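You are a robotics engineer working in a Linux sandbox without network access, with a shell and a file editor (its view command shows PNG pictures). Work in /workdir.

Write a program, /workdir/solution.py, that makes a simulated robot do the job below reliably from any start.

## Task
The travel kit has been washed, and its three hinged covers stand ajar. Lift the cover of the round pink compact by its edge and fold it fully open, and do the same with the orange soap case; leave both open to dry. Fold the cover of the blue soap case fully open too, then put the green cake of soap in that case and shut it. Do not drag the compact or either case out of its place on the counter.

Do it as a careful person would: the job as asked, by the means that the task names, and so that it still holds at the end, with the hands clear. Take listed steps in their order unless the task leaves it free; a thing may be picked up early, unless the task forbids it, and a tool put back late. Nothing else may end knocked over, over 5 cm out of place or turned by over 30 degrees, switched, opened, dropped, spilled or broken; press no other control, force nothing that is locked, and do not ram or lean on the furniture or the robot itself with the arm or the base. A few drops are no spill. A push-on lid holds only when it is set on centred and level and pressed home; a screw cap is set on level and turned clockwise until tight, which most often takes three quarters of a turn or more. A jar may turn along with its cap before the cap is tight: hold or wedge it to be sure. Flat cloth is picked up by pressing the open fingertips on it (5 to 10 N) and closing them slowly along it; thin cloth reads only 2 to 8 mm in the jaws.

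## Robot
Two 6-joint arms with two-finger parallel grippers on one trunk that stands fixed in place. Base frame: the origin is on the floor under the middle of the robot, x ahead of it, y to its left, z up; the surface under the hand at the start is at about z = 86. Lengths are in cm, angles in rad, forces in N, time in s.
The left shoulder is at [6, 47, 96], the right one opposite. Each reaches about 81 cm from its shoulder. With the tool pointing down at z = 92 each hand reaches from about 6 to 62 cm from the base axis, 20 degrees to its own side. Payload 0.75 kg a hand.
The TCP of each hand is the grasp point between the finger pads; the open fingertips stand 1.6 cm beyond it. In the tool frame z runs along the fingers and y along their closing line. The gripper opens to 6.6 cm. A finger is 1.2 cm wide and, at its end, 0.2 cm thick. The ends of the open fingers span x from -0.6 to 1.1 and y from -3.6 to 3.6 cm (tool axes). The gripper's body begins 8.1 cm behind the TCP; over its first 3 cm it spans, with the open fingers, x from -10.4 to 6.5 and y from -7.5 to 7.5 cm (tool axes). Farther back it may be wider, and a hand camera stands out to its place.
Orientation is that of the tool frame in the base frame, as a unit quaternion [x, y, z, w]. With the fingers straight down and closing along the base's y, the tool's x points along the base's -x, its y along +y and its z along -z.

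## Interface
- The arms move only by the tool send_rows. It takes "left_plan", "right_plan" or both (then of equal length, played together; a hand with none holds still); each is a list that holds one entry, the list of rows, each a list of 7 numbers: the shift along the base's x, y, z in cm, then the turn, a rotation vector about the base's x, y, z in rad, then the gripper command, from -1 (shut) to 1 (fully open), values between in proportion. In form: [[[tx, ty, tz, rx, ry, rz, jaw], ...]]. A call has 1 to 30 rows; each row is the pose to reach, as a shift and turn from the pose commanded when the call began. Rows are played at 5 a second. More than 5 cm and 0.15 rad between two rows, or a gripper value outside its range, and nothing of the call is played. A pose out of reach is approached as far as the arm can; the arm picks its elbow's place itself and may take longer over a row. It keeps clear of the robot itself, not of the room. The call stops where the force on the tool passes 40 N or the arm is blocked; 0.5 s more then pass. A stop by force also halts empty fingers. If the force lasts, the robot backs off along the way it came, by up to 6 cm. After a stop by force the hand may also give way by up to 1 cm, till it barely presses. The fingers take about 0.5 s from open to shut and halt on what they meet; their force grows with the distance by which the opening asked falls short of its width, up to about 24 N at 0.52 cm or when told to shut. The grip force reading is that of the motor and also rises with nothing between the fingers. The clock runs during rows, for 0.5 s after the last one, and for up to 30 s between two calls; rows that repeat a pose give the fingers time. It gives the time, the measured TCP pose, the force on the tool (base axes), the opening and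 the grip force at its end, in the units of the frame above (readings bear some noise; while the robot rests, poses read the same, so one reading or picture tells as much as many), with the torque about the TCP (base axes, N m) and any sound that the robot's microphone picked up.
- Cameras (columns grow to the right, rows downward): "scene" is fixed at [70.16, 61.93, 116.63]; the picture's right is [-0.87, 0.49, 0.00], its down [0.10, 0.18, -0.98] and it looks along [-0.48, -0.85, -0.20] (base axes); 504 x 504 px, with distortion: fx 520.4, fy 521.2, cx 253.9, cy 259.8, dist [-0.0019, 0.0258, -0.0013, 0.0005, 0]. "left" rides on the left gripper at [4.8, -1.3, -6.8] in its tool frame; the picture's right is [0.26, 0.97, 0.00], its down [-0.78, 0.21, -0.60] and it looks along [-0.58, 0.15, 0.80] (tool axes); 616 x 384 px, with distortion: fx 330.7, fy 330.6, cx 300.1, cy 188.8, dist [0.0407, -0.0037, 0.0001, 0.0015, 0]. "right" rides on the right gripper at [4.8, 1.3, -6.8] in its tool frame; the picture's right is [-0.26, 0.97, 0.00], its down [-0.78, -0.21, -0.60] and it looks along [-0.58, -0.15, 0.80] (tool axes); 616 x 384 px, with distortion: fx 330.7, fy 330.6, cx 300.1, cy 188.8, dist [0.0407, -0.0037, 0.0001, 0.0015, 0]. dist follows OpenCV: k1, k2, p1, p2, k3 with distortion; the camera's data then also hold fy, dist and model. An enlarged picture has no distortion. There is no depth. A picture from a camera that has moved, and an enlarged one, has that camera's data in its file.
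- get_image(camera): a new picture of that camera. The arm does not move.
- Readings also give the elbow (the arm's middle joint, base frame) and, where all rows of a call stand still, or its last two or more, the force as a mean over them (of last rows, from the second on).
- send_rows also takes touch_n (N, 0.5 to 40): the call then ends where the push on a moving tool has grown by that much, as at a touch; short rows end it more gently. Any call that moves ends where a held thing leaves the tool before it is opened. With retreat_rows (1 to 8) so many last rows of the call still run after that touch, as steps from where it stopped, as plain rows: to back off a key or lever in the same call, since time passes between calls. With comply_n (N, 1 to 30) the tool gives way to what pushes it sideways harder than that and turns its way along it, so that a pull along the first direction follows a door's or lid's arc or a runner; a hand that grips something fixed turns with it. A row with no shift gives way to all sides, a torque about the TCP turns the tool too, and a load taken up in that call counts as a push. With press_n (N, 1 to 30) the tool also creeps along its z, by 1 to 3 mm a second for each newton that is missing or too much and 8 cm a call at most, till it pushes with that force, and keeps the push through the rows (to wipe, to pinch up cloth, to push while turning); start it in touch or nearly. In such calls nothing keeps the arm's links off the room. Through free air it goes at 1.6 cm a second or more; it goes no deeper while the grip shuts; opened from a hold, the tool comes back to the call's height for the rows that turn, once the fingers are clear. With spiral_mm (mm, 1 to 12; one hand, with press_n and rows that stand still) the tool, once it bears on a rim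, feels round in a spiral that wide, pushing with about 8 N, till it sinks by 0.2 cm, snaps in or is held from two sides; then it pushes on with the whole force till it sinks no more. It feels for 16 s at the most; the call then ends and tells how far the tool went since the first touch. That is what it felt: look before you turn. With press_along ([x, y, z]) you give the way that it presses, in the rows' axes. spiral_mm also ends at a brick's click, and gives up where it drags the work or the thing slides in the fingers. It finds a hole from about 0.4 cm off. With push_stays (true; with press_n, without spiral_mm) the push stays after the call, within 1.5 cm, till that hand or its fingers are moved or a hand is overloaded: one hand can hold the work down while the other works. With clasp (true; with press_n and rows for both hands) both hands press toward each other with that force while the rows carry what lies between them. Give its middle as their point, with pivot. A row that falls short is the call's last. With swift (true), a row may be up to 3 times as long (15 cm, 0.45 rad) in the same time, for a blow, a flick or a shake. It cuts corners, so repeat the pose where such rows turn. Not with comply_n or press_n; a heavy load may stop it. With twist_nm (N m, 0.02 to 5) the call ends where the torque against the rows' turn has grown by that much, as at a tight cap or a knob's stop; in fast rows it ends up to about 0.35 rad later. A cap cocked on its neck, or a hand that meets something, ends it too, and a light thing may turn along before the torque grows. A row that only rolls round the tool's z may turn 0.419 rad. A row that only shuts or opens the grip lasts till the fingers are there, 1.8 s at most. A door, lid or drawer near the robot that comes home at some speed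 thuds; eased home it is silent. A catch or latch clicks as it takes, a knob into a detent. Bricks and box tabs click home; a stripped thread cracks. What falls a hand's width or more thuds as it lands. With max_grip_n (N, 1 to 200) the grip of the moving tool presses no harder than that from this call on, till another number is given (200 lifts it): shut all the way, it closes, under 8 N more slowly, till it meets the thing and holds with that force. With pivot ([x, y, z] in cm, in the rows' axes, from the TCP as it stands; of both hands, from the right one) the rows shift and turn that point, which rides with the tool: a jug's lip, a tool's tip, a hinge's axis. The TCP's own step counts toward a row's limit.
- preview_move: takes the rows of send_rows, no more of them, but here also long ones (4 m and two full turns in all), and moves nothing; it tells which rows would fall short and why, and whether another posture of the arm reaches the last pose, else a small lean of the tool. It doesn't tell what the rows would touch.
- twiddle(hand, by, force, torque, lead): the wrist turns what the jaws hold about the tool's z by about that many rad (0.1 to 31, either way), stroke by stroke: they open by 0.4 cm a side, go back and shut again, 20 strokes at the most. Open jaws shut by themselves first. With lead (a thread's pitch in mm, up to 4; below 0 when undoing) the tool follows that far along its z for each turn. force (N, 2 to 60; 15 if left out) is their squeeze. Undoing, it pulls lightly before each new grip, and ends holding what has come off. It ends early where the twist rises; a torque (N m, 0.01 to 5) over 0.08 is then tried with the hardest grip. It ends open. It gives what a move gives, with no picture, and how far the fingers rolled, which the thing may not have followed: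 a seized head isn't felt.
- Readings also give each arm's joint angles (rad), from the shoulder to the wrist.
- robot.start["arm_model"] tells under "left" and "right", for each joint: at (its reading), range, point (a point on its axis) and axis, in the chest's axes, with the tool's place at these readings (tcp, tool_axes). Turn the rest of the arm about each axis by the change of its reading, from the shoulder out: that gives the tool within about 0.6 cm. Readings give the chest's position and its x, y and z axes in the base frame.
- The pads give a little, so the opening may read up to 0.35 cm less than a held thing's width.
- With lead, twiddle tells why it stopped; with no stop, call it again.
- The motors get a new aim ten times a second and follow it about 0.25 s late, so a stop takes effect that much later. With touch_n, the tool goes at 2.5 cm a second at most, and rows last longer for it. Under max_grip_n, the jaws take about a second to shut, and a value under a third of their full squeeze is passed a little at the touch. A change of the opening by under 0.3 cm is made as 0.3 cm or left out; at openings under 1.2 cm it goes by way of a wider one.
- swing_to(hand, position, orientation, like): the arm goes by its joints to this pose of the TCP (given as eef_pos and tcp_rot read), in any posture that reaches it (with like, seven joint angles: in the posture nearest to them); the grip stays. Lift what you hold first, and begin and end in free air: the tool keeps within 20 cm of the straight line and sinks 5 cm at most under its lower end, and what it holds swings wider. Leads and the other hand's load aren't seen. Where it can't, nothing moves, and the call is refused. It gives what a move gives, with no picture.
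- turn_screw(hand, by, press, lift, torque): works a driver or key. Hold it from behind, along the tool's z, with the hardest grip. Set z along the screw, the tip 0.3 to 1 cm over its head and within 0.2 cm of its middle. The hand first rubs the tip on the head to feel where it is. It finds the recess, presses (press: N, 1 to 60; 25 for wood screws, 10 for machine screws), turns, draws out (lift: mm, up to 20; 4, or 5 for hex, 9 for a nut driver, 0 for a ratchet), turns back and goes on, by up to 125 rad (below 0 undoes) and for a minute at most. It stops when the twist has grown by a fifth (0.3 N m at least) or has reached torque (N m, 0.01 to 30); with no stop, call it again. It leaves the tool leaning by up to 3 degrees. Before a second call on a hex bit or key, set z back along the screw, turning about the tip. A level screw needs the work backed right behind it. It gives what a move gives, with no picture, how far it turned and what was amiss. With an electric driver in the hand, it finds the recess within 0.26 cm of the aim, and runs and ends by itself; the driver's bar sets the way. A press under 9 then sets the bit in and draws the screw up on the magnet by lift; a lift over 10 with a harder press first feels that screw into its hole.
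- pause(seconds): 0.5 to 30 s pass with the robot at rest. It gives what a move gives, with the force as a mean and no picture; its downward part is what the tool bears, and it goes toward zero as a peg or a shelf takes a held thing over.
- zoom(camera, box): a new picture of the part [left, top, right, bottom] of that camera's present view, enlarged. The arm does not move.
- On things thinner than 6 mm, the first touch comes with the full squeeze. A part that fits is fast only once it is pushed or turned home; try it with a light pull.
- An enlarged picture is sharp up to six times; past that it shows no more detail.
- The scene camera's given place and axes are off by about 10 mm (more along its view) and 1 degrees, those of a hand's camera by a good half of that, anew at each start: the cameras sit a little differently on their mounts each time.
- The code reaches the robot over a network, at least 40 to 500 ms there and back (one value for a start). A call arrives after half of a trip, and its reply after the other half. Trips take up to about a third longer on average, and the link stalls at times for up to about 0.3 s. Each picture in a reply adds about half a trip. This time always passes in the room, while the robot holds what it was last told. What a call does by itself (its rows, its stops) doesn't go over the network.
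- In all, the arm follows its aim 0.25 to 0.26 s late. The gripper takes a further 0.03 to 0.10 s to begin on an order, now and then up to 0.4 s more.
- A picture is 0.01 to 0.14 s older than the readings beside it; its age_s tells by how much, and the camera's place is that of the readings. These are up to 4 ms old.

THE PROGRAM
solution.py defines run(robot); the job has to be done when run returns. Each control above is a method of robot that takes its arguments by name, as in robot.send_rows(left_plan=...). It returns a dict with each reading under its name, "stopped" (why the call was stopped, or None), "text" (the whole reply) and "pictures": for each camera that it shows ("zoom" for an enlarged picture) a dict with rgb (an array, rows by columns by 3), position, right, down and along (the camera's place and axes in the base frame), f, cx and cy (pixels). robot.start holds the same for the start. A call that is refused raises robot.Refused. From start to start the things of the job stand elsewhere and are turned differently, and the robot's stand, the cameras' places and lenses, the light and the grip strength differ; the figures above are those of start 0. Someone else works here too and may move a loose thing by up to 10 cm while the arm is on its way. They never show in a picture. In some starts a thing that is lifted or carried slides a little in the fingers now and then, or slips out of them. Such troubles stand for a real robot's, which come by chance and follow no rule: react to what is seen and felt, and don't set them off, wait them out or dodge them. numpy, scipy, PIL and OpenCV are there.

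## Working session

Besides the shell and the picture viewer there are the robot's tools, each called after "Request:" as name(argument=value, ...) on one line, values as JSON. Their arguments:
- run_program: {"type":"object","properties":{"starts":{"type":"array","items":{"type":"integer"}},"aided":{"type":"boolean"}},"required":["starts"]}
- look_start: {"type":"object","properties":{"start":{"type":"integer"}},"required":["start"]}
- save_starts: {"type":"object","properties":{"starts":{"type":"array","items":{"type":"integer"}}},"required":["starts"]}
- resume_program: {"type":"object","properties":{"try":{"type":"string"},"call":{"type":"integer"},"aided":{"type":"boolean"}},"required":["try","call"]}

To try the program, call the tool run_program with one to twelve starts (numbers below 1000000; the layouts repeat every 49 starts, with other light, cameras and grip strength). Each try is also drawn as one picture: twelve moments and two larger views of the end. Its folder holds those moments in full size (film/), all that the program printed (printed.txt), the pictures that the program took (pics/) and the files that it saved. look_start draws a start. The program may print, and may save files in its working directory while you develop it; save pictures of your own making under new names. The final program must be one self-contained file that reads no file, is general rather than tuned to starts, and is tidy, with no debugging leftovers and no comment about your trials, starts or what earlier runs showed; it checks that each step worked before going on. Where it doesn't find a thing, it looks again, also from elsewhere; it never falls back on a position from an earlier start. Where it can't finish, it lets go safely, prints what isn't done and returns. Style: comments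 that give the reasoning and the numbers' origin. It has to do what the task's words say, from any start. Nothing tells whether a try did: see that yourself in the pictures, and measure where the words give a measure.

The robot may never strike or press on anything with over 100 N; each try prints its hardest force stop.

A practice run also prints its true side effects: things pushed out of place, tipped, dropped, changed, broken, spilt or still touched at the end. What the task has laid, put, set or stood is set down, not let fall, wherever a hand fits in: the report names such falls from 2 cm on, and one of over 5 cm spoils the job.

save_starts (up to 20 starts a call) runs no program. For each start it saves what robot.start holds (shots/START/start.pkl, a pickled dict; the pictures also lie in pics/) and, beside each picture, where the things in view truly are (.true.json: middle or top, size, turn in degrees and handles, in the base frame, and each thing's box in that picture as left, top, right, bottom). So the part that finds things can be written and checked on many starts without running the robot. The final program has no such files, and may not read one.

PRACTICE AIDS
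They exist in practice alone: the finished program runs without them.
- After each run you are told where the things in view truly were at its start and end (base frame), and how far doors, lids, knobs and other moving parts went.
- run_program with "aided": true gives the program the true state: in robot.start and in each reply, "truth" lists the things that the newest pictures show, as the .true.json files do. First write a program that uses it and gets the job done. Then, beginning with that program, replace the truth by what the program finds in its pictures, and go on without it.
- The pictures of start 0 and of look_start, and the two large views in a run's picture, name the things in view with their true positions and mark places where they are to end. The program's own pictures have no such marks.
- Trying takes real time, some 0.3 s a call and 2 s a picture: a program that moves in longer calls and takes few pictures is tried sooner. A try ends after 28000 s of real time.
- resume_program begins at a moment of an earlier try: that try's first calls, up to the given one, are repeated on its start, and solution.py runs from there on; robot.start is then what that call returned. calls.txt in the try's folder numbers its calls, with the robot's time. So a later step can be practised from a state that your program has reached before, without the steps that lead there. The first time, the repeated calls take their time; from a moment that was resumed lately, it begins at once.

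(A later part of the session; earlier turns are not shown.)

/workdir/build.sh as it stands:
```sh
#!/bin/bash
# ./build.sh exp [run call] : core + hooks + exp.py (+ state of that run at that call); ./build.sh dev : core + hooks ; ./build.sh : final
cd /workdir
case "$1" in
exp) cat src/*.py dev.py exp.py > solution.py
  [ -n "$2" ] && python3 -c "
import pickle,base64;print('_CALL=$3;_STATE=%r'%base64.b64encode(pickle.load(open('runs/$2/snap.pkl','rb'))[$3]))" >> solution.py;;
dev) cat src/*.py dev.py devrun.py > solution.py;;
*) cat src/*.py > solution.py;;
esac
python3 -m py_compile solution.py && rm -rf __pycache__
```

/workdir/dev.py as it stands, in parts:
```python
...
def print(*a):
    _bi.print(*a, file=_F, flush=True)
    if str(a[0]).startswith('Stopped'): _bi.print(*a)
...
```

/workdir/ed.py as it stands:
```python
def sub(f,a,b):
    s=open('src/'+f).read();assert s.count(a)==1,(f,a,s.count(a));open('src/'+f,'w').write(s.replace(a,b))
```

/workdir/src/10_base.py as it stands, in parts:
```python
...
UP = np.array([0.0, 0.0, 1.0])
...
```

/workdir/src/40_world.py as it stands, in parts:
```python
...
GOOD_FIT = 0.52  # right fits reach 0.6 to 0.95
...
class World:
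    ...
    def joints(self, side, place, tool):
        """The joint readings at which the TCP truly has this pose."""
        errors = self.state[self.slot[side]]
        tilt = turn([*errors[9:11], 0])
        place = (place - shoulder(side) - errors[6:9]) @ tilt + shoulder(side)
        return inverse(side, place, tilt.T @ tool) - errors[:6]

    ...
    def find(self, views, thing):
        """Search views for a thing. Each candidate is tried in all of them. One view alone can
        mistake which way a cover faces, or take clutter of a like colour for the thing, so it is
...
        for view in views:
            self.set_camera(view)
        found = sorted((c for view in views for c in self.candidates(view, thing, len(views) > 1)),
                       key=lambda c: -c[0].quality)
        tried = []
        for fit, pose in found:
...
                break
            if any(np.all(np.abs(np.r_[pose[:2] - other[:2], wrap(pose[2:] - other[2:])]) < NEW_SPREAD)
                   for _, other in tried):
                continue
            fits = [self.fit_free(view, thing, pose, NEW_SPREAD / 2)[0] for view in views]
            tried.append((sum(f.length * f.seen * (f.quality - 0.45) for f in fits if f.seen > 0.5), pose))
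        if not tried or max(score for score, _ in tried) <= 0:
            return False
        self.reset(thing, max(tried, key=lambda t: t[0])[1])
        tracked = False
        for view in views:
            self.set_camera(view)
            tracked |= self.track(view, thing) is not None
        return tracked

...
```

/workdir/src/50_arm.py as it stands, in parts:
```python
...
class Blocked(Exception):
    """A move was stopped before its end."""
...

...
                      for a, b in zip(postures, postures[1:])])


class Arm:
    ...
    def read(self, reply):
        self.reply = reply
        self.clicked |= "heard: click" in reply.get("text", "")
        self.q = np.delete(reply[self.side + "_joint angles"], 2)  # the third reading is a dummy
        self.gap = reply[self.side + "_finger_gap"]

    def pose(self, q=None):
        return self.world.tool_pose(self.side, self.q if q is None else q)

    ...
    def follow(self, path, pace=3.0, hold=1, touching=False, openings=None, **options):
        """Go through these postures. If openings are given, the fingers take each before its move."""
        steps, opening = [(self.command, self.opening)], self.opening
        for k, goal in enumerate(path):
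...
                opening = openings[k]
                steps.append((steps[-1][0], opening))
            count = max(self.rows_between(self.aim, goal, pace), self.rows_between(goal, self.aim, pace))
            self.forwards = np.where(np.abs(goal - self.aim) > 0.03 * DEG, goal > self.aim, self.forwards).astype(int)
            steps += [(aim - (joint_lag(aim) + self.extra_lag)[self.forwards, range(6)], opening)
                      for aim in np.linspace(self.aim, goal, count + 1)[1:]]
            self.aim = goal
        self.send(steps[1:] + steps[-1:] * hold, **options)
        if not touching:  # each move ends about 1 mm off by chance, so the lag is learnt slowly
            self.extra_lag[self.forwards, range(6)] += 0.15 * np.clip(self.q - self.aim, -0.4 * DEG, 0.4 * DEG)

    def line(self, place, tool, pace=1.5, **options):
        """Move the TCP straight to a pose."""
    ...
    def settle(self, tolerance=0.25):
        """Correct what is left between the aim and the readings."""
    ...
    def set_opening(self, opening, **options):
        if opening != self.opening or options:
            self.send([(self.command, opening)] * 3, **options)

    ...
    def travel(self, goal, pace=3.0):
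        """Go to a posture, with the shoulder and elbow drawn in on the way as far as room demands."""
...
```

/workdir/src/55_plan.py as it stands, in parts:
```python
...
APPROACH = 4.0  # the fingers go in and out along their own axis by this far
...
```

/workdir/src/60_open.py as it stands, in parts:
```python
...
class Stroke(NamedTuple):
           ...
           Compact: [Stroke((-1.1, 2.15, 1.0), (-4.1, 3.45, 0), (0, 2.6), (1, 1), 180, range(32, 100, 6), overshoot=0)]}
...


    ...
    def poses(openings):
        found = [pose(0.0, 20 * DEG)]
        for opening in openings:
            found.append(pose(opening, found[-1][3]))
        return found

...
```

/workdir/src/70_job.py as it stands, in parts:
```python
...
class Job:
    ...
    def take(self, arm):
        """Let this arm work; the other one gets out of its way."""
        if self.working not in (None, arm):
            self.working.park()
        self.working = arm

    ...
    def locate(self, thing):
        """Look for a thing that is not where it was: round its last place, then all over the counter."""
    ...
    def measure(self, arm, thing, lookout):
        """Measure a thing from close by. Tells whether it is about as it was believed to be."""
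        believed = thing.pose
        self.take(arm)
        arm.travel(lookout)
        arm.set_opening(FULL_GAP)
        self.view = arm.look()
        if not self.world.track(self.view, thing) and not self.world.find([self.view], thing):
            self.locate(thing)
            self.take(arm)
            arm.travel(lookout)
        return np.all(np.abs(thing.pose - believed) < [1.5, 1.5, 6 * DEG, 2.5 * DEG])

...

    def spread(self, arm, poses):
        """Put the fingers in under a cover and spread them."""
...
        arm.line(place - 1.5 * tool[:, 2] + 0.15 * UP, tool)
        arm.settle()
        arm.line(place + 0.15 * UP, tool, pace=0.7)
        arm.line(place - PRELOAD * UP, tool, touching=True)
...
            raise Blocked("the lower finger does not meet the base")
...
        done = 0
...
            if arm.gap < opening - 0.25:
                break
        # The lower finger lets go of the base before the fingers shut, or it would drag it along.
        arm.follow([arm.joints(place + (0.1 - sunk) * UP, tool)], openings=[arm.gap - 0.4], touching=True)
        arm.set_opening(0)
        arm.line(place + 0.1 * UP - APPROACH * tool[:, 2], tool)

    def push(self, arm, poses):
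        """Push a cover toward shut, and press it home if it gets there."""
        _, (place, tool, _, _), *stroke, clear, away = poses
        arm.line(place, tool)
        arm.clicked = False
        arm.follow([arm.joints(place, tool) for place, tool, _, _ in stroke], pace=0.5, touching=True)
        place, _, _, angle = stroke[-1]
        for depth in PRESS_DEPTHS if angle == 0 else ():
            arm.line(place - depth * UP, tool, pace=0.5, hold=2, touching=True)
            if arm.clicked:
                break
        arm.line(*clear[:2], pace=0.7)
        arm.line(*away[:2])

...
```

Request:
resume_program(try="023_start8", call=106, aided=true)

```text
start 8: the program ran to its end; ended at 806 s after 287 calls; force stops 0; side effects: none; picture: runs/027_start8/film.png
truly, at the start (base frame, cm): compact lid middle [46.5, -15.5, 90.0], turned to 50.0 degrees (shut 0.0, open 125.0); soap case lid middle [52.7, 9.4, 91.5], turned to 29.8 degrees (shut 0.0, open 130.0); soap case lid middle [35.7, 17.5, 91.5], turned to 29.8 degrees (shut 0.0, open 130.0); cake of soap middle [35.3, 1.8, 87.3], turned 179.0 degrees; soap case middle [53.1, 8.8, 87.6], turned 31.0 degrees; soap case middle [35.0, 17.5, 87.6], turned -90.0 degrees; powder compact middle [45.0, -15.5, 86.5], turned -90.0 degrees; press stud middle [51.6, 21.5, 86.7], turned -96.0 degrees; press stud middle [51.5, 24.2, 86.7], turned -100.0 degrees; press stud middle [51.8, 26.8, 86.7], turned -88.0 degrees; press stud middle [54.1, 21.6, 86.7], turned -91.0 degrees; stud tray middle [53.9, 23.0, 86.7], turned -90.0 degrees; press stud middle [54.1, 24.4, 86.7], turned -100.0 degrees; press stud middle [54.2, 26.9, 86.7], turned -99.0 degrees; tailor chalk middle [49.9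, 35.9, 86.3], turned 20.0 degrees; press lever middle [67.7, 14.0, 114.3], turned to -0.0 degrees (shut 0.0, open 38.0)
truly, at the end (base frame, cm): compact lid middle [50.9, -14.9, 89.8], turned to 125.0 degrees (shut 0.0, open 125.0); soap case lid middle [52.1, 10.6, 91.4], turned to 28.9 degrees (shut 0.0, open 130.0); soap case lid middle [41.2, 17.2, 91.6], turned to 130.0 degrees (shut 0.0, open 130.0); cake of soap middle [35.3, 1.8, 87.3], turned 179.0 degrees; soap case middle [52.3, 9.9, 87.6], turned 12.0 degrees; powder compact middle [45.1, -15.4, 86.5], turned -85.0 degrees; soap case middle [35.2, 17.2, 87.6], turned -90.0 degrees; press stud middle [51.6, 21.5, 86.7], turned -96.0 degrees; press stud middle [54.1, 21.6, 86.7], turned -91.0 degrees; press stud middle [51.5, 24.2, 86.7], turned -100.0 degrees; stud tray middle [53.9, 23.0, 86.7], turned -90.0 degrees; press stud middle [54.1, 24.4, 86.7], turned -100.0 degrees; press stud middle [51.8, 26.8, 86.7], turned -88.0 degrees; press lever middle [67.7, 14.0, 114.3], turned to -0.0 degrees (shut 0.0, open 38.0); press stud middle [54.2, 26.9, 86.7], turned -99.0 degrees; thread spool middle [50.9, 44.0, 88.6], turned 0.0 degrees
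truly, parts that move: compact lid turns from 0 (shut) to 125 (open) degrees: 50 at the start, 50 to 125 on the way, 125 at the end; soap case lid turns from 0 (shut) to 130 (open) degrees: 29.8 at the start, 29.8 to 29.8 on the way, 29.8 at the end; soap case lid turns from 0 (shut) to 130 (open) degrees: 29.8 at the start, 29.8 to 29.8 on the way, 29.8 at the end; press lever turns from 0 (shut) to 38 (open) degrees: -0 at the start, -0 to -0 on the way, -0 at the end; soap case lid turns from 0 (shut) to 130 (open) degrees: 130 at the start, 130 to 130 on the way, 130 at the end; press ram slides from 0 (shut) to 38 (open) mm: 0 at the start, 0 to 0 on the way, 0 at the end; soap case lid turns from 0 (shut) to 130 (open) degrees: 29.8 at the start, 29.8 to 29.8 on the way, 29.8 at the end; soap case lid turns from 0 (shut) to 130 (open) degrees: 41 at the start, 41 to 41 on the way, 41 at the end
```

```bash
cd /workdir && grep "RES\|STOP" runs/027*/dev.log | cut -c1-150
```

```text
RES (1.6, 'one', 0) b52 a30>60 d0.3 y-4 sunk 0.33 h 
RES (1.6, 'mid', 1) b52 a28>63 d0.4 y-5 sunk 0.34 h 1 1 1 2 1 1 2 2 1 1
RES (1.1, 'one', 0) b52 a28>60 d0.2 y-4 sunk 0.33 h 
RES (2.1, 'one', 0) b52 a30>64 d0.1 y-2 sunk 0.33 h 
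RES (1.6, 'one', 0) b52 a33>63 d0.2 y-2 sunk 0.37 h 
RES (1.6, 'ff', 1) b52 a29>66 d0.5 y2 sunk 0.36 h 1 0 1 2 1 -1 2 -0 1 1
RES (0.9, 'ff', 0) b52 a28>64 d0.1 y-1 sunk 0.25 h 0 -0 1 1 0 1 2 1 0 -0
```

```bash
cd /workdir
python3 - <<'E'
from ed import sub
sub('50_arm.py','''        """Go through these postures. If openings are given, the fingers take each before its move."""
        steps, opening = [(self.command, self.opening)], self.opening
        for k, goal in enumerate(path):
            if openings:
                opening = openings[k]
                steps.append((steps[-1][0], opening))
''','''        """Go through these postures. If openings are given, the fingers take each before its move."""
        steps, opening = [(self.command, self.opening)], self.opening
        for k, goal in enumerate(path):
            if openings and openings[k] != opening:
                opening = openings[k]
                steps.append((steps[-1][0], opening))
''')
sub('60_open.py','''PRELOAD = 0.7  # the hand is told to go this far into the rim: about 5 N with its soft joints
''','''# The hand is told to go this far into the rim: 13 N with its soft joints. With much less, the
# fingers' taper squeezes the thing out from between them.
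PRELOAD = 1.8
''')
s=open('src/70_job.py').read()
a=s.index('    def spread(self');b=s.index('    def push(self')
s=s[:a]+'''    def spread(self, arm, poses):
        """Put the fingers in under a cover and spread them."""
        place, tool, _, _ = poses[1]
        arm.line(place - 1.5 * tool[:, 2] + 0.15 * UP, tool)
        arm.settle()
        arm.line(place + 0.15 * UP, tool, pace=0.7)
        arm.line(place - PRELOAD * UP, tool, touching=True)
        sunk = place[2] - arm.pose()[0][2]  # about 0.35 where the finger bears on the base
        print('sunk %.2f' % sunk)
        if sunk > 0.9:
            raise Blocked("the lower finger does not meet the base")
        # The fingers step half-way through each step of the hand. Joints stick and jump in a
        # pause, so only the last steps go singly, to feel for the hinge's stop.
        steps = [(arm.joints(place - (sunk + PRELOAD) * UP, tool), opening) for place, tool, opening, _ in poses[1:-1]]
        path = between([q for q, _ in steps], parts=2)
        openings = np.repeat([opening for _, opening in steps], 2)[1:-1].tolist()
        done = 0
        for step in range(max(len(steps) - 3, 1), len(steps)):
            arm.follow(path[done:2 * step], openings=openings[done:2 * step], touching=True)
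            done, (place, tool, opening, _) = 2 * step, poses[step + 1]
            if arm.gap < opening - 0.25:
                break
        # The lower finger lets go of the base before the fingers shut, or it would drag it along.
        arm.follow([arm.joints(place + (0.1 - sunk) * UP, tool)], openings=[arm.gap - 0.4], touching=True)
        arm.set_opening(0)
        arm.line(place + 0.1 * UP - APPROACH * tool[:, 2], tool)

'''+s[b:]
s=s.replace('''            self.locate(thing)
            return False
        return np.all(''','''            self.locate(thing)
            self.take(arm)
            arm.travel(lookout)
        return np.all(''')
open('src/70_job.py','w').write(s)
sub('50_arm.py','''def between(postures, step=0.1):
    """Postures at most `step` rad apart along the way through these."""
    return np.vstack([np.linspace(a, b, int(np.abs(b - a).max() / step) + 2)[1:]''','''def between(postures, step=0.1, parts=None):
    """Postures along the way through these: at most `step` rad apart, or so many for each leg."""
    return np.vstack([np.linspace(a, b, (parts or int(np.abs(b - a).max() / step) + 1) + 1)[1:]''')
sub('40_world.py','''        only searched near the thing's last place."""''','''        only searched near the thing's last place, and has to fit well."""''')
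sub('40_world.py',"if fit.quality < GOOD_FIT or len(tried) == 8:","if fit.quality < (GOOD_FIT if len(views) > 1 else 0.7) or len(tried) == 8:")
E
cat tsoap.py; ./build.sh dev
```

```text
import pickle,sys,time,glob
exec(''.join(open(f).read() for f in sorted(glob.glob('src/*.py'))))
np.set_printoptions(precision=2,suppress=True,linewidth=200)
L=pickle.load(open('layouts.pkl','rb'))
class R: start=pickle.load(open('shots/0/start.pkl','rb'))
def pr(t): return 'p%.0f r%.0f'%(np.arcsin(-t[2,0]/np.hypot(t[2,0],t[2,2]))/DEG,np.arcsin(abs(t[2,1]))/DEG)
for s in [int(a) for a in sys.argv[1:]]:
    J=Job(R);W=J.world;o=L[s];t=time.time();line='%d'%s
    for k,a in(('compact',125),('orange',130),('blue',130),('soap',0)): W.reset(getattr(W,k),[*o[k][:2],(o[k][2]+90)*DEG,a*DEG])
    try:
      for _ in range(3):
        c,lk=plan_soap(W,J.arms);g=tips_at(GRIP_HEIGHT,c.take);soap=(Soap.base-g[0])@g[1];p,T=release_pose(c.target,soap,c.leave);z=(soap@T.T+p)[:,2]
        line+=' | %s c%.1f %s > %s h%.1f'%(c.arm.side[0],c.cost,pr(c.take),pr(c.leave),(z.min()+z.max())/2-86)
        if c.target is W.blue: break
        line+=' via %.0f %.0f'%tuple(c.target.pose[:2]);W.reset(W.soap,c.target.pose)
    except GiveUp as e: line+=' FAIL'
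    print(line,'%.0fs'%(time.time()-t),flush=True)
```

Request:
run_program(starts=[2,7,8,10,11,12], aided=true)

```text
start 2: the program ran to its end; ended at 356 s after 174 calls; force stops 1, the hardest at 49 N; side effects: none; picture: runs/028_start2/film.png
truly, at the start (base frame, cm): compact lid middle [51.2, 0.0, 90.0], turned to 50.0 degrees (shut 0.0, open 125.0); soap case lid middle [61.1, 14.2, 91.5], turned to 29.8 degrees (shut 0.0, open 130.0); soap case lid middle [40.4, 33.0, 91.5], turned to 29.8 degrees (shut 0.0, open 130.0); cake of soap middle [35.9, 13.0, 87.3], turned 31.0 degrees; soap case middle [61.5, 14.8, 87.6], turned 145.0 degrees; silver bangle middle [57.6, -63.0, 86.6], turned 0.0 degrees; folded glasses middle [56.6, -47.0, 88.1], turned -85.0 degrees; soap case middle [39.7, 33.0, 87.6], turned -90.0 degrees; soaking bowl middle [56.9, -85.0, 90.0], turned -90.0 degrees; cleaner start button middle [67.3, -70.0, 88.6], slid to -0.0 (shut 0.0, open 0.3); tank lid middle [76.8, -63.0, 98.1], turned to -0.0 degrees (shut 0.0, open 105.0); ultrasonic cleaner middle [75.4, -63.0, 91.7], turned -90.0 degrees; sponge middle [45.0, -100.0, 87.6]; press stud middle [51.6, 41.5, 86.7], turned -96.0 degrees; powder compact middle [49.7, 0.0, 86.5], turned -90.0 degrees; press stud middle [51.5, 44.2, 86.7], turned -100.0 degrees
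truly, at the end (base frame, cm): compact lid middle [55.8, -0.6, 89.8], turned to 125.0 degrees (shut 0.0, open 125.0); soap case lid middle [60.7, 14.8, 89.8], turned to -0.0 degrees (shut 0.0, open 130.0); soap case lid middle [41.5, 33.0, 92.3], turned to 52.0 degrees (shut 0.0, open 130.0); cake of soap middle [60.6, 14.9, 87.7], turned -30.0 degrees; soap case middle [60.7, 14.8, 87.6], turned 150.0 degrees; soap case middle [39.8, 33.0, 87.6], turned -90.0 degrees; stud tray middle [53.9, 43.0, 86.7], turned -90.0 degrees; folded glasses middle [56.6, -47.0, 88.1], turned -85.0 degrees; silver bangle middle [57.6, -63.0, 86.6], turned 0.0 degrees; measuring jug middle [59.5, -25.0, 93.2], turned -60.0 degrees
truly, parts that move: compact lid turns from 0 (shut) to 125 (open) degrees: 50 at the start, 50 to 125 on the way, 125 at the end; soap case lid turns from 0 (shut) to 130 (open) degrees: 29.8 at the start, 29.8 to 29.8 on the way, 29.8 at the end; soap case lid turns from 0 (shut) to 130 (open) degrees: 29.8 at the start, 29.8 to 29.8 on the way, 29.8 at the end; cleaner start button slides from 0 (shut) to 3 (open) mm: -0 at the start, -0 to -0 on the way, -0 at the end; tank lid turns from 0 (shut) to 105 (open) degrees: -0 at the start, -0 to -0 on the way, -0 at the end; press ram slides from 0 (shut) to 38 (open) mm: 0 at the start, 0 to 0 on the way, 0 at the end; peg jaw turns from 0 (shut) to 22 (open) degrees: -0 at the start, -0 to -0 on the way, -0 at the end; platform top drawer slides from 0 (shut) to 346 (open) mm: 0 at the start, 0 to 0 on the way, 0 at the end

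start 7: the program ran to its end; ended at 391 s after 212 calls; force stops 0; side effects: none; picture: runs/028_start7/film.png
truly, at the start (base frame, cm): compact lid middle [51.5, -14.1, 90.0], turned to 50.0 degrees (shut 0.0, open 125.0); soap case lid middle [58.4, 1.8, 91.5], turned to 29.8 degrees (shut 0.0, open 130.0); soap case lid middle [40.7, 18.9, 91.5], turned to 29.8 degrees (shut 0.0, open 130.0); cake of soap middle [37.3, -10.5, 87.3], turned -131.0 degrees; soap case middle [57.9, 1.3, 87.6], turned -50.0 degrees; soap case middle [40.0, 18.9, 87.6], turned -90.0 degrees; powder compact middle [50.0, -14.1, 86.5], turned -90.0 degrees; press stud middle [56.6, 16.5, 86.7], turned -96.0 degrees; press stud middle [56.5, 19.2, 86.7], turned -100.0 degrees; press stud middle [56.8, 21.8, 86.7], turned -88.0 degrees; press stud middle [59.1, 16.6, 86.7], turned -91.0 degrees; stud tray middle [58.9, 18.0, 86.7], turned -90.0 degrees; press stud middle [59.1, 19.4, 86.7], turned -100.0 degrees; press stud middle [59.2, 21.9, 86.7], turned -99.0 degrees; tailor chalk middle [54.9, 30.9, 86.3], turned 20.0 degrees; thread spool middle [55.9, 39.0, 88.6], turned 0.0 degrees
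truly, at the end (base frame, cm): compact lid middle [56.1, -13.9, 89.8], turned to 125.0 degrees (shut 0.0, open 125.0); soap case lid middle [58.2, 1.5, 89.8], turned to -0.0 degrees (shut 0.0, open 130.0); soap case lid middle [46.6, 18.8, 91.6], turned to 130.0 degrees (shut 0.0, open 130.0); cake of soap middle [58.5, 1.9, 87.7], turned -54.0 degrees; soap case middle [58.2, 1.5, 87.6], turned -55.0 degrees; thimble middle [53.9, 45.0, 87.1], turned 0.0 degrees; thread spool middle [55.9, 39.0, 88.6], turned 0.0 degrees; measuring jug middle [59.9, -39.1, 93.2], turned -60.0 degrees; soap case middle [40.5, 18.8, 87.6], turned -91.0 degrees; leather tab middle [56.9, 55.0, 86.2], turned -86.0 degrees; folded glasses middle [56.9, -61.1, 88.1], turned -85.0 degrees; tailor chalk middle [54.9, 30.9, 86.3], turned 20.0 degrees
truly, parts that move: compact lid turns from 0 (shut) to 125 (open) degrees: 50 at the start, 50 to 125 on the way, 125 at the end; soap case lid turns from 0 (shut) to 130 (open) degrees: 29.8 at the start, 29.8 to 29.8 on the way, 29.8 at the end; soap case lid turns from 0 (shut) to 130 (open) degrees: 29.8 at the start, 29.8 to 29.8 on the way, 29.8 at the end; platform top drawer slides from 0 (shut) to 346 (open) mm: 0 at the start, 0 to 0 on the way, 0 at the end; press lever turns from 0 (shut) to 38 (open) degrees: -0 at the start, -0 to -0 on the way, -0 at the end; platform third drawer slides from 0 (shut) to 346 (open) mm: 0 at the start, 0 to 0 on the way, 0 at the end; soap case lid turns from 0 (shut) to 130 (open) degrees: 29.8 at the start, 29.8 to 130 on the way, 130 at the end; soap case lid turns from 0 (shut) to 130 (open) degrees: 48.7 at the start, 48.7 to 59.3 on the way, 59.3 at the end

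start 8: the program ran to its end; ended at 526 s after 235 calls; force stops 0; side effects: none; picture: runs/028_start8/film.png
truly, at the start (base frame, cm): compact lid middle [46.5, -15.5, 90.0], turned to 50.0 degrees (shut 0.0, open 125.0); soap case lid middle [52.7, 9.4, 91.5], turned to 29.8 degrees (shut 0.0, open 130.0); soap case lid middle [35.7, 17.5, 91.5], turned to 29.8 degrees (shut 0.0, open 130.0); cake of soap middle [35.3, 1.8, 87.3], turned 179.0 degrees; soap case middle [53.1, 8.8, 87.6], turned 31.0 degrees; soap case middle [35.0, 17.5, 87.6], turned -90.0 degrees; powder compact middle [45.0, -15.5, 86.5], turned -90.0 degrees; press stud middle [51.6, 21.5, 86.7], turned -96.0 degrees; press stud middle [51.5, 24.2, 86.7], turned -100.0 degrees; press stud middle [51.8, 26.8, 86.7], turned -88.0 degrees; press stud middle [54.1, 21.6, 86.7], turned -91.0 degrees; stud tray middle [53.9, 23.0, 86.7], turned -90.0 degrees; press stud middle [54.1, 24.4, 86.7], turned -100.0 degrees; press stud middle [54.2, 26.9, 86.7], turned -99.0 degrees; tailor chalk middle [49.9, 35.9, 86.3], turned 20.0 degrees; press lever middle [67.7, 14.0, 114.3], turned to -0.0 degrees (shut 0.0, open 38.0)
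truly, at the end (base frame, cm): compact lid middle [51.0, -15.6, 89.8], turned to 125.0 degrees (shut 0.0, open 125.0); soap case lid middle [53.1, 7.6, 89.8], turned to -0.0 degrees (shut 0.0, open 130.0); soap case lid middle [41.5, 17.2, 91.6], turned to 130.0 degrees (shut 0.0, open 130.0); cake of soap middle [52.8, 8.0, 87.7], turned 40.0 degrees; soap case middle [53.1, 7.7, 87.6], turned 40.0 degrees; thread spool middle [50.9, 44.0, 88.6], turned 0.0 degrees; thimble middle [48.9, 50.0, 87.1], turned 0.0 degrees; measuring jug middle [54.9, -40.5, 93.2], turned -60.0 degrees; tailor chalk middle [49.9, 35.9, 86.3], turned 20.0 degrees; folded glasses middle [51.9, -62.5, 88.1], turned -85.0 degrees; soap case middle [35.4, 17.2, 87.6], turned -90.0 degrees; press stud middle [51.8, 26.8, 86.7], turned -88.0 degrees; press stud middle [51.5, 24.2, 86.7], turned -100.0 degrees; press stud middle [54.2, 26.9, 86.7], turned -99.0 degrees; press stud middle [54.1, 24.4, 86.7], turned -100.0 degrees
truly, parts that move: compact lid turns from 0 (shut) to 125 (open) degrees: 50 at the start, 50 to 125 on the way, 125 at the end; soap case lid turns from 0 (shut) to 130 (open) degrees: 29.8 at the start, 29.8 to 29.8 on the way, 29.8 at the end; soap case lid turns from 0 (shut) to 130 (open) degrees: 29.8 at the start, 29.8 to 29.8 on the way, 29.8 at the end; press lever turns from 0 (shut) to 38 (open) degrees: -0 at the start, -0 to -0 on the way, -0 at the end; peg jaw turns from 0 (shut) to 22 (open) degrees: -0 at the start, -0 to -0 on the way, -0 at the end; platform third drawer slides from 0 (shut) to 346 (open) mm: 0 at the start, 0 to 0 on the way, 0 at the end; peg jaw turns from 0 (shut) to 22 (open) degrees: -0 at the start, -0 to -0 on the way, -0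 at the end; peg jaw turns from 0 (shut) to 22 (open) degrees: -0 at the start, -0 to -0 on the way, -0 at the end

start 10: the program ran to its end; ended at 409 s after 187 calls; force stops 0; side effects: none; picture: runs/028_start10/film.png
truly, at the start (base frame, cm): compact lid middle [52.9, -30.0, 90.0], turned to 50.0 degrees (shut 0.0, open 125.0); soap case lid middle [63.2, -15.8, 91.5], turned to 29.8 degrees (shut 0.0, open 130.0); soap case lid middle [42.1, 3.0, 91.5], turned to 29.8 degrees (shut 0.0, open 130.0); cake of soap middle [41.7, -23.0, 87.3], turned -32.0 degrees; soap case middle [62.6, -15.5, 87.6], turned -112.0 degrees; soap case middle [41.4, 3.0, 87.6], turned -90.0 degrees; press stud middle [51.6, 11.5, 86.7], turned -96.0 degrees; press stud middle [51.5, 14.2, 86.7], turned -100.0 degrees; press stud middle [54.1, 11.6, 86.7], turned -91.0 degrees; press stud middle [51.8, 16.8, 86.7], turned -88.0 degrees; stud tray middle [53.9, 13.0, 86.7], turned -90.0 degrees; press stud middle [54.1, 14.4, 86.7], turned -100.0 degrees; powder compact middle [51.4, -30.0, 86.5], turned -90.0 degrees; press stud middle [54.2, 16.9, 86.7], turned -99.0 degrees; tailor chalk middle [49.9, 25.9, 86.3], turned 20.0 degrees; press lever middle [67.7, 4.0, 114.3], turned to -0.0 degrees (shut 0.0, open 38.0)
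truly, at the end (base frame, cm): compact lid middle [57.5, -30.1, 89.8], turned to 125.0 degrees (shut 0.0, open 125.0); soap case lid middle [62.9, -16.6, 89.8], turned to -0.0 degrees (shut 0.0, open 130.0); soap case lid middle [47.8, 2.8, 91.6], turned to 130.0 degrees (shut 0.0, open 130.0); cake of soap middle [63.3, -17.0, 87.7], turned 67.0 degrees; soap case middle [62.9, -16.7, 87.6], turned -113.0 degrees; thread spool middle [50.9, 34.0, 88.6], turned 0.0 degrees; leather tab middle [51.9, 50.0, 86.2], turned -86.0 degrees; measuring jug middle [61.3, -55.0, 93.2], turned -60.0 degrees; powder compact middle [51.7, -30.0, 86.5], turned -91.0 degrees; tailor chalk middle [49.9, 25.9, 86.3], turned 20.0 degrees; thread spool middle [58.9, 35.0, 88.6], turned 0.0 degrees; leather tab middle [58.9, 51.0, 86.2], turned -86.0 degrees
truly, parts that move: compact lid turns from 0 (shut) to 125 (open) degrees: 50 at the start, 49.9 to 125 on the way, 125 at the end; soap case lid turns from 0 (shut) to 130 (open) degrees: 29.8 at the start, 29.8 to 29.8 on the way, 29.8 at the end; soap case lid turns from 0 (shut) to 130 (open) degrees: 29.8 at the start, 29.8 to 29.8 on the way, 29.8 at the end; press lever turns from 0 (shut) to 38 (open) degrees: -0 at the start, -0 to -0 on the way, -0 at the end; platform top drawer slides from 0 (shut) to 346 (open) mm: 0 at the start, 0 to 0 on the way, 0 at the end; peg jaw turns from 0 (shut) to 22 (open) degrees: -0 at the start, -0 to -0 on the way, -0 at the end; peg jaw turns from 0 (shut) to 22 (open) degrees: -0 at the start, -0 to -0 on the way, -0 at the end; peg jaw turns from 0 (shut) to 22 (open) degrees: -0 at the start, -0 to -0 on the way, -0 at the end

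start 11: the program ran to its end; ended at 183 s after 87 calls; force stops 0; side effects: none; picture: runs/028_start11/film.png
truly, at the start (base frame, cm): compact lid middle [44.3, -25.0, 90.0], turned to 50.0 degrees (shut 0.0, open 125.0); soap case lid middle [44.3, 3.5, 91.5], turned to 29.8 degrees (shut 0.0, open 130.0); soap case lid middle [33.5, 8.0, 91.5], turned to 29.8 degrees (shut 0.0, open 130.0); cake of soap middle [34.2, -8.9, 87.3], turned -86.0 degrees; soap case middle [43.7, 3.2, 87.6], turned -65.0 degrees; soap case middle [32.8, 8.0, 87.6], turned -90.0 degrees; powder compact middle [42.8, -25.0, 86.5], turned -90.0 degrees; press stud middle [56.6, 16.5, 86.7], turned -96.0 degrees; press stud middle [56.5, 19.2, 86.7], turned -100.0 degrees; press stud middle [56.8, 21.8, 86.7], turned -88.0 degrees; press stud middle [59.1, 16.6, 86.7], turned -91.0 degrees; stud tray middle [58.9, 18.0, 86.7], turned -90.0 degrees; press stud middle [59.1, 19.4, 86.7], turned -100.0 degrees; press stud middle [59.2, 21.9, 86.7], turned -99.0 degrees; tailor chalk middle [54.9, 30.9, 86.3], turned 20.0 degrees; dosing cup middle [62.7, -34.0, 89.0], turned 0.0 degrees
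truly, at the end (base frame, cm): compact lid middle [48.7, -24.8, 89.8], turned to 125.0 degrees (shut 0.0, open 125.0); soap case lid middle [45.9, 3.1, 91.0], turned to 20.7 degrees (shut 0.0, open 130.0); soap case lid middle [39.0, 7.9, 91.6], turned to 130.0 degrees (shut 0.0, open 130.0); cake of soap middle [34.2, -8.9, 87.3], turned -86.0 degrees; soap case middle [45.6, 3.0, 87.6], turned -74.0 degrees; measuring jug middle [52.6, -50.0, 93.2], turned -60.0 degrees; powder compact middle [43.0, -24.9, 86.5], turned -89.0 degrees; folded glasses middle [49.7, -72.0, 88.1], turned -85.0 degrees; tailor chalk middle [54.9, 30.9, 86.3], turned 20.0 degrees
truly, parts that move: compact lid turns from 0 (shut) to 125 (open) degrees: 50 at the start, 50 to 125 on the way, 125 at the end; soap case lid turns from 0 (shut) to 130 (open) degrees: 29.8 at the start, 29.8 to 29.8 on the way, 29.8 at the end; soap case lid turns from 0 (shut) to 130 (open) degrees: 29.8 at the start, 29.8 to 29.8 on the way, 29.8 at the end; platform top drawer slides from 0 (shut) to 346 (open) mm: 0 at the start, 0 to 0 on the way, 0 at the end; platform third drawer slides from 0 (shut) to 346 (open) mm: 0 at the start, 0 to 0 on the way, 0 at the end; soap case lid turns from 0 (shut) to 130 (open) degrees: 29.8 at the start, 29.8 to 29.8 on the way, 29.8 at the end; soap case lid turns from 0 (shut) to 130 (open) degrees: 49.6 at the start, 49.6 to 60.7 on the way, 60.7 at the end; soap case lid turns from 0 (shut) to 130 (open) degrees: 60.8 at the start, 60.8 to 60.8 on the way, 60.8 at the end
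Stopped: no hand can get at the cover of the blue case. Not done: opening the blue case, putting the soap in, shutting the blue case.

start 12: the program ran to its end; ended at 409 s after 205 calls; force stops 0; side effects: none; picture: runs/028_start12/film.png
truly, at the start (base frame, cm): compact lid middle [51.5, -16.4, 90.0], turned to 50.0 degrees (shut 0.0, open 125.0); soap case lid middle [52.7, 1.6, 91.5], turned to 29.8 degrees (shut 0.0, open 130.0); soap case lid middle [40.7, 16.6, 91.5], turned to 29.8 degrees (shut 0.0, open 130.0); cake of soap middle [36.6, -3.8, 87.3], turned 135.0 degrees; soap case middle [52.3, 1.0, 87.6], turned -35.0 degrees; soap case middle [40.0, 16.6, 87.6], turned -90.0 degrees; folded glasses middle [56.9, -63.4, 88.1], turned -85.0 degrees; silver bangle middle [57.9, -79.4, 86.6], turned 0.0 degrees; press stud middle [56.6, 16.5, 86.7], turned -96.0 degrees; press stud middle [56.5, 19.2, 86.7], turned -100.0 degrees; press stud middle [56.8, 21.8, 86.7], turned -88.0 degrees; press stud middle [59.1, 16.6, 86.7], turned -91.0 degrees; stud tray middle [58.9, 18.0, 86.7], turned -90.0 degrees; press stud middle [59.1, 19.4, 86.7], turned -100.0 degrees; press stud middle [59.2, 21.9, 86.7], turned -99.0 degrees; tailor chalk middle [54.9, 30.9, 86.3], turned 20.0 degrees
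truly, at the end (base frame, cm): compact lid middle [56.0, -16.1, 89.8], turned to 125.0 degrees (shut 0.0, open 125.0); soap case lid middle [51.9, 1.6, 89.8], turned to -0.0 degrees (shut 0.0, open 130.0); soap case lid middle [46.1, 16.6, 91.6], turned to 130.0 degrees (shut 0.0, open 130.0); cake of soap middle [52.0, 1.8, 87.7], turned 141.0 degrees; soap case middle [51.9, 1.6, 87.6], turned -41.0 degrees; thimble middle [53.9, 45.0, 87.1], turned 0.0 degrees; thread spool middle [55.9, 39.0, 88.6], turned 0.0 degrees; measuring jug middle [59.9, -41.4, 93.2], turned -60.0 degrees; folded glasses middle [56.9, -63.4, 88.1], turned -85.0 degrees; tailor chalk middle [54.9, 30.9, 86.3], turned 20.0 degrees; soap case middle [40.1, 16.7, 87.6], turned -91.0 degrees
truly, parts that move: compact lid turns from 0 (shut) to 125 (open) degrees: 50 at the start, 49.9 to 125 on the way, 125 at the end; soap case lid turns from 0 (shut) to 130 (open) degrees: 29.8 at the start, 29.8 to 29.8 on the way, 29.8 at the end; soap case lid turns from 0 (shut) to 130 (open) degrees: 29.8 at the start, 29.8 to 128.3 on the way, 128.3 at the end; platform top drawer slides from 0 (shut) to 346 (open) mm: 0 at the start, 0 to 0 on the way, 0 at the end; peg jaw turns from 0 (shut) to 22 (open) degrees: -0 at the start, -0 to -0 on the way, -0 at the end; press lever turns from 0 (shut) to 38 (open) degrees: -0 at the start, -0 to -0 on the way, -0 at the end; platform third drawer slides from 0 (shut) to 346 (open) mm: 0 at the start, 0 to 0 on the way, 0 at the end; soap case lid turns from 0 (shut) to 130 (open) degrees: 29.8 at the start, 29.8 to 29.8 on the way, 29.8 at the end
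```

```bash
cd /workdir && python3 sm.py 028 | cut -c1-150; grep -h "^sunk" runs/028*/dev.log | tr '\n' ' ' | sed 's/sunk //g'
```

```text
028_start2 8 plans
   #22 comp l 0 1 1 68 a50>125 d0.6 y-1 ez19
   #43 oran l 0 -1 1 6 a30>52 d0.1 y0 ez16
   #60 oran l 3 -1 1 6 a52>52 d0.0 y0 ez7 STOP1
   #76 blue l 1 -1 -1 56 a30>66 d0.1 y-1 ez18
   #94 blue l 5 -1 -1 47 a66>130 d0.8 y6 ez17
   #112 soap l 0.30 direct a130>129 d0.1 y0 soap@[-0.1, 0.1, 87.7, -180.0, 0.0] <soap in case 0.48 0.000>
   #133 blue l 120 66 -20 6.6 0 a129>54 d0.0 y0 el2
   #152 blue l 60 57 180 0 0 a54>-0 d0.0 y0 el2
028_start7 10 plans
   #23 comp r 0 -1 -1 56 a50>125 d0.4 y1 ez20
   #43 oran l 0 -1 1 12 a30>59 d0.3 y-1 ez18
   #63 oran l 3 -1 1 6 a59>130 d0.2 y0 TILT4 ez16
   #81 blue l 1 1 1 49 a30>65 d0.5 y0 ez19
   #99 blue l 5 1 1 47 a65>130 d0.8 y-6 ez18
   #119 soap r 0.02 38 -12 a130>130 d0.0 y0 soap@[-20.7, -13.5, 87.3, -34.0, 0.0]
   #139 soap l 1.56 direct a130>130 d0.0 y0 soap@[-13.4, -5.7, 87.3, -22.0, 0.0] STOP1 <carry stopped in row 14 (left hand): the held thing left the t
   #163 soap l 1.40 direct a130>130 d0.3 y1 soap@[0.3, 0.4, 87.7, 1.0, 0.0] <soap in case 0.46 0.000>
   #185 blue l 258 66 160 6.6 3.7 a130>54 d0.0 y0
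   #196 blue l 306 62 160 0 0 a54>-0 d0.0 y0
028_start8 11 plans
   #23 comp r 0 -1 -1 56 a50>125 d0.2 y0 ez20
   #42 oran l 0 -1 1 6 a30>59 d0.4 y0 ez18
   #61 oran l 3 -1 1 6 a59>130 d0.1 y0 TILT4 ez18
   #80 blue r 1 1 1 49 a30>64 d0.2 y-2 ez18
   #102 blue l 5 1 1 124 a64>55 d1.5 y14 LOST1 el1
   #113 blue r 5 1 1 68 a55>130 d0.6 y-3 ez18
   #136 soap r 1.38 direct a130>130 d0.0 y0 soap@[-11.9, -0.7, 87.3, 140.0, 0.0] LOST1 el1
   #154 soap l 2.23 38 4 a130>130 d0.0 y0 soap@[-14.6, -4.1, 87.3, 48.0, 0.0]
   #176 soap r 1.41 direct a130>130 d0.1 y0 soap@[-0.3, 0.3, 87.7, 0.0, 0.0] <soap in case 0.46 0.000>
   #202 blue l 120 69 -20 0 0 a130>53 d0.0 y0
   #220 blue l 228 51 0 0 0 a53>-0 d0.0 y0
028_start10 9 plans
   #24 comp r 0 -1 -1 56 a50>125 d0.3 y-1 ez19
   #43 oran l 0 1 1 0 a30>61 d0.3 y0 ez18
   #63 oran l 3 1 1 6 a61>130 d0.1 y-1 TILT4 ez18
   #82 blue r 0 -1 -1 12 a30>60 d0.1 y0 ez18
   #101 blue r 5 -1 -1 33 a60>130 d1.3 y-2 ez14
   #119 soap r 1.19 direct a130>130 d0.0 y0 soap@[-26.0, -2.6, 87.3, 79.0, 0.0] LOST1 el1
   #134 soap r 1.21 direct a130>130 d0.1 y0 soap@[0.4, -0.3, 87.7, 180.0, 0.0] <soap in case 0.50 0.000>
   #158 blue r 84 57 200 6.6 -3.7 a130>58 d0.1 y0
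   #172 blue r 42 43 20 0 0 a58>-0 d0.1 y1
028_start11 4 plans
   #24 comp r 0 -1 -1 50 a50>125 d0.2 y1 ez19
   #43 oran l 0 1 1 0 a30>61 d0.1 y-1 ez17
   #63 oran l 3 1 1 6 a61>130 d0.1 y0 TILT5 ez18
   #82 blue r 1 -1 1 70 a21>21 d0.0 y0 LOST1 <Stopped: no hand can get at the cover of the blue case. Not done: open>
028_start12 8 plans
   #40 comp r 0 -1 -1 56 a50>125 d0.4 y2 ez19
   #60 oran l 0 -1 1 6 a30>60 d0.1 y-1 ez18
   #79 oran l 3 1 1 0 a60>130 d0.1 y0 ez16
   #97 blue r 0 -1 -1 12 a30>63 d0.1 y0 ez19
   #121 blue l 5 1 1 40 a63>130 d0.7 y-6 TILT4 ez15
   #144 soap l 0.44 direct a130>130 d0.1 y0 soap@[0.1, 0.2, 87.7, 182.0, 0.0] <soap in case 0.46 0.000>
   #168 blue l 222 57 180 6.6 0 a130>54 d0.0 y0
   #179 blue l 300 62 160 0 0 a54>-0 d0.1 y0 el2
-0.02 0.01 0.04 0.11 0.36 0.01 0.23 0.20 -0.01 0.14 0.34 0.31 0.34 0.14 0.22 0.34 0.33 0.21 0.13 -0.06 -0.01 0.15 0.21 0.20 0.17 0.20 0.30 0.34 
```

```bash
cd /workdir && sed -n '/^plan orange/,/^plan blue/p' runs/028_start2/dev.log | cut -c1-190; echo; sed -n '/^plan orange/,$p' runs/028_start11/dev.log | tail -22 | cut -c1-190
```

```text
plan orange case left [ 0.   -1.    1.    6.    2.28  0.1   3.14  0.04  0.2 ]
#43 e[ 0 -1  0] gap 6.6/6.6 F[ 9 -7  5] g0 39.7 33 87.6 -90 0 29.8 |
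 #44 view 11 orange case q 0.91 seen 1.00 est [ 39.23  33.11 -89.61  30.35] chg [0.03 0.05 0.07] true [39.7, 33.0, 87.6, -90.0, 0, 29.8]
#47 e[ 0 -2  1] gap 0.0/0.0 F[4 1 5] g26 39.7 33 87.6 -90 0 29.8 |
 #48 entry 12 orange case q 0.84 seen 0.47 est [ 39.19  33.15 -89.6   28.92] chg [-0.06  0.06  0.  ] true [39.7, 33.0, 87.6, -90.0, 0, 29.8]
#49 e[-1  1  1] gap 0.0/0.0 F[-9  8  2] g26 39.7 33 87.6 -90 0 29.8 |
#50 e[-1  0  0] gap 0.0/0.0 F[-12   7   2] g26 39.7 33 87.6 -90 0 29.8 |
#51 e[ 5 -3 16] gap 0.0/0.0 F[-4  4 28] g25 40.2 32.8 87.6 -91 0 29.8 |
sunk 0.22
#53 e[ 6 -3 18] gap 3.4/3.6 F[-5  2 12] g0 40.4 32.7 87.6 -91 0 50.8 |
#54 e[0 1 0] gap 3.0/3.0 F[ 0  4 -8] g0 39.8 33 87.6 -90 0 52 |
#56 e[-1  1 -1] gap 0.0/0.0 F[10 -9 -3] g26 39.8 33 87.6 -90 0 52 |
#57 e[0 0 0] gap 0.0/0.0 F[  1  -1 -11] g25 39.8 33 87.6 -90 0 52 |
 #59 view 13 orange case q 0.84 seen 1.00 est [ 39.32  33.16 -89.93  52.85] chg [0.16 0.01 0.01] true [39.8, 33.0, 87.6, -90.0, 0, 52.0]
plan orange case left [ 3.   -1.    1.    6.    2.02  0.17  2.89  0.02  0.06]
#60 e[ 0  0 -1] gap 6.6/6.6 F[ 7 -9  3] g0 39.8 33 87.6 -90 0 52 |
 #61 view 14 orange case q 0.77 seen 1.00 est [ 39.3   33.15 -89.91  52.88] chg [-0.04 -0.05  0.02] true [39.8, 33.0, 87.6, -90.0, 0, 52.0]
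#63 e[0 1 1] gap 0.0/0.0 F[-10   8  -1] g23 39.8 33 87.6 -90 0 52 |
 #64 entry 15 orange case q 0.77 seen 0.41 est [ 39.27  33.11 -89.79  52.38] chg [-0.03 -0.03  0.05] true [39.8, 33.0, 87.6, -90.0, 0, 52.0]
#65 e[0 0 0] gap 0.0/0.0 F[-10   6   3] g23 39.8 33 87.6 -90 0 52 |
#66 e[0 0 0] gap 0.0/0.0 F[-10   7   2] g22 39.8 33 87.6 -90 0 52 |
#67 e[ 5 -3 15] gap 0.0/0.0 F[-5  3 25] g23 39.8 33 87.6 -90 0 52 |
sunk 0.34
  #68 STOP stopped in row 2 (left hand): the force on the tool passed its limit at 49 N (the readings are from after the stop); the commanded pose is now the measured one
#68 e[0 0 0] gap 1.2/0.0 F[ 3 -3  2] g0 39.8 33 87.6 -90 0 52 |
#70 e[-4  2 -4] gap 0.0/0.0 F[10 -8 -2] g24 39.8 33 87.6 -90 0 52 |
#72 e[-1 -1  1] gap 0.0/0.0 F[10 -8  1] g24 39.8 33 87.6 -90 0 52 |
 #74 view 16 orange case q 0.54 seen 0.92 est [ 39.36  33.09 -89.82 127.56] chg [ 0.09 -0.02 -0.1 ] true [39.8, 33.0, 87.6, -90.0, 0, 52.0]
plan blue case left [ 1.   -1.   -1.   56.    1.18  0.2   2.56  0.12  0.51]

#63 e[1 0 1] gap 6.6/6.6 F[  3 -15   2] g0 32.9 8 87.6 -91 0 60.8 |
 #64 view 14 orange case q 0.75 seen 1.00 est [ 32.59   8.18 -90.67  61.28] chg [ 0.01  0.03 -0.03] true [32.9, 8.0, 87.6, -91.0, 0, 60.8]
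#66 e[ 0 -1 -1] gap 2.1/2.0 F[ 1 -2  6] g0 32.9 8 87.6 -91 0 60.8 |
 #67 entry 15 orange case q 0.90 seen 0.39 est [ 32.55   8.26 -90.57  60.07] chg [-0.04  0.1  -0.03] true [32.9, 8.0, 87.6, -91.0, 0, 60.8]
#68 e[-1  0  0] gap 2.1/2.0 F[-5 12  3] g0 32.9 8 87.6 -91 0 60.8 |
#69 e[ 0 -1  1] gap 2.1/2.0 F[-6 12  4] g0 32.9 8 87.6 -91 0 60.8 |
#70 e[ 3 -3 16] gap 1.9/2.0 F[-3 -1 20] g0 32.9 8 87.6 -91 0 60.8 |
sunk 0.20
#72 e[ 3 -4 18] gap 5.3/5.4 F[-3  5  4] g0 32.9 7.9 87.6 -90 0 124.4 |
#73 e[ 5 -5 20] gap 5.7/5.8 F[-7 10 16] g0 33 7.8 87.7 -91 1 130 |
#74 e[ 6 -6 23] gap 5.8/6.1 F[-8 11 20] g0 33.2 7.7 87.9 -91 5 130 |
#75 e[0 0 2] gap 5.3/5.4 F[-1  1 -8] g0 33.2 8 87.8 -91 4 130 |
#77 e[ 0 -1  1] gap 0.0/0.0 F[ 0  2 -9] g23 33 8 87.6 -91 0 130 |
#78 e[0 0 0] gap 0.0/0.0 F[  6 -13  -1] g23 33 8 87.6 -91 0 130 |
 #80 view 16 orange case q 0.88 seen 0.91 est [ 32.63   8.19 -90.93 129.47] chg [ 0.09 -0.08  0.04] true [33.0, 8.0, 87.6, -91.0, 0, 130.0]
plan blue case right [ 1.   -1.    1.   70.    1.26  0.25  1.86  0.02  0.88]
#82 e[0 1 0] gap 6.6/6.6 F[ 2 -1 -8] g0 45.6 3 87.6 -74 0 20.7 |
#84 e[ 0  0 -2] gap 6.5/6.6 F[-13 -11  -1] g0 45.6 3 87.6 -74 0 20.7 |
 #85 view 17 blue case LOST est [ 43.36   3.41 -64.29  29.62] chg  true [45.6, 3.0, 87.6, -74.0, 0, 20.7]
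 #85 view 17 blue case q 0.86 seen 1.00 est [ 45.37   3.21 -73.93  21.69] chg [0.09 0.05 0.08] true [45.6, 3.0, 87.6, -74.0, 0, 20.7]
Stopped: no hand can get at the cover of the blue case. Not done: opening the blue case, putting the soap in, shutting the blue case.
#87 e[ 0  1 -1] gap 6.5/6.6 F[12  1  8] g0 45.6 3 87.6 -74 0 20.7 |
```

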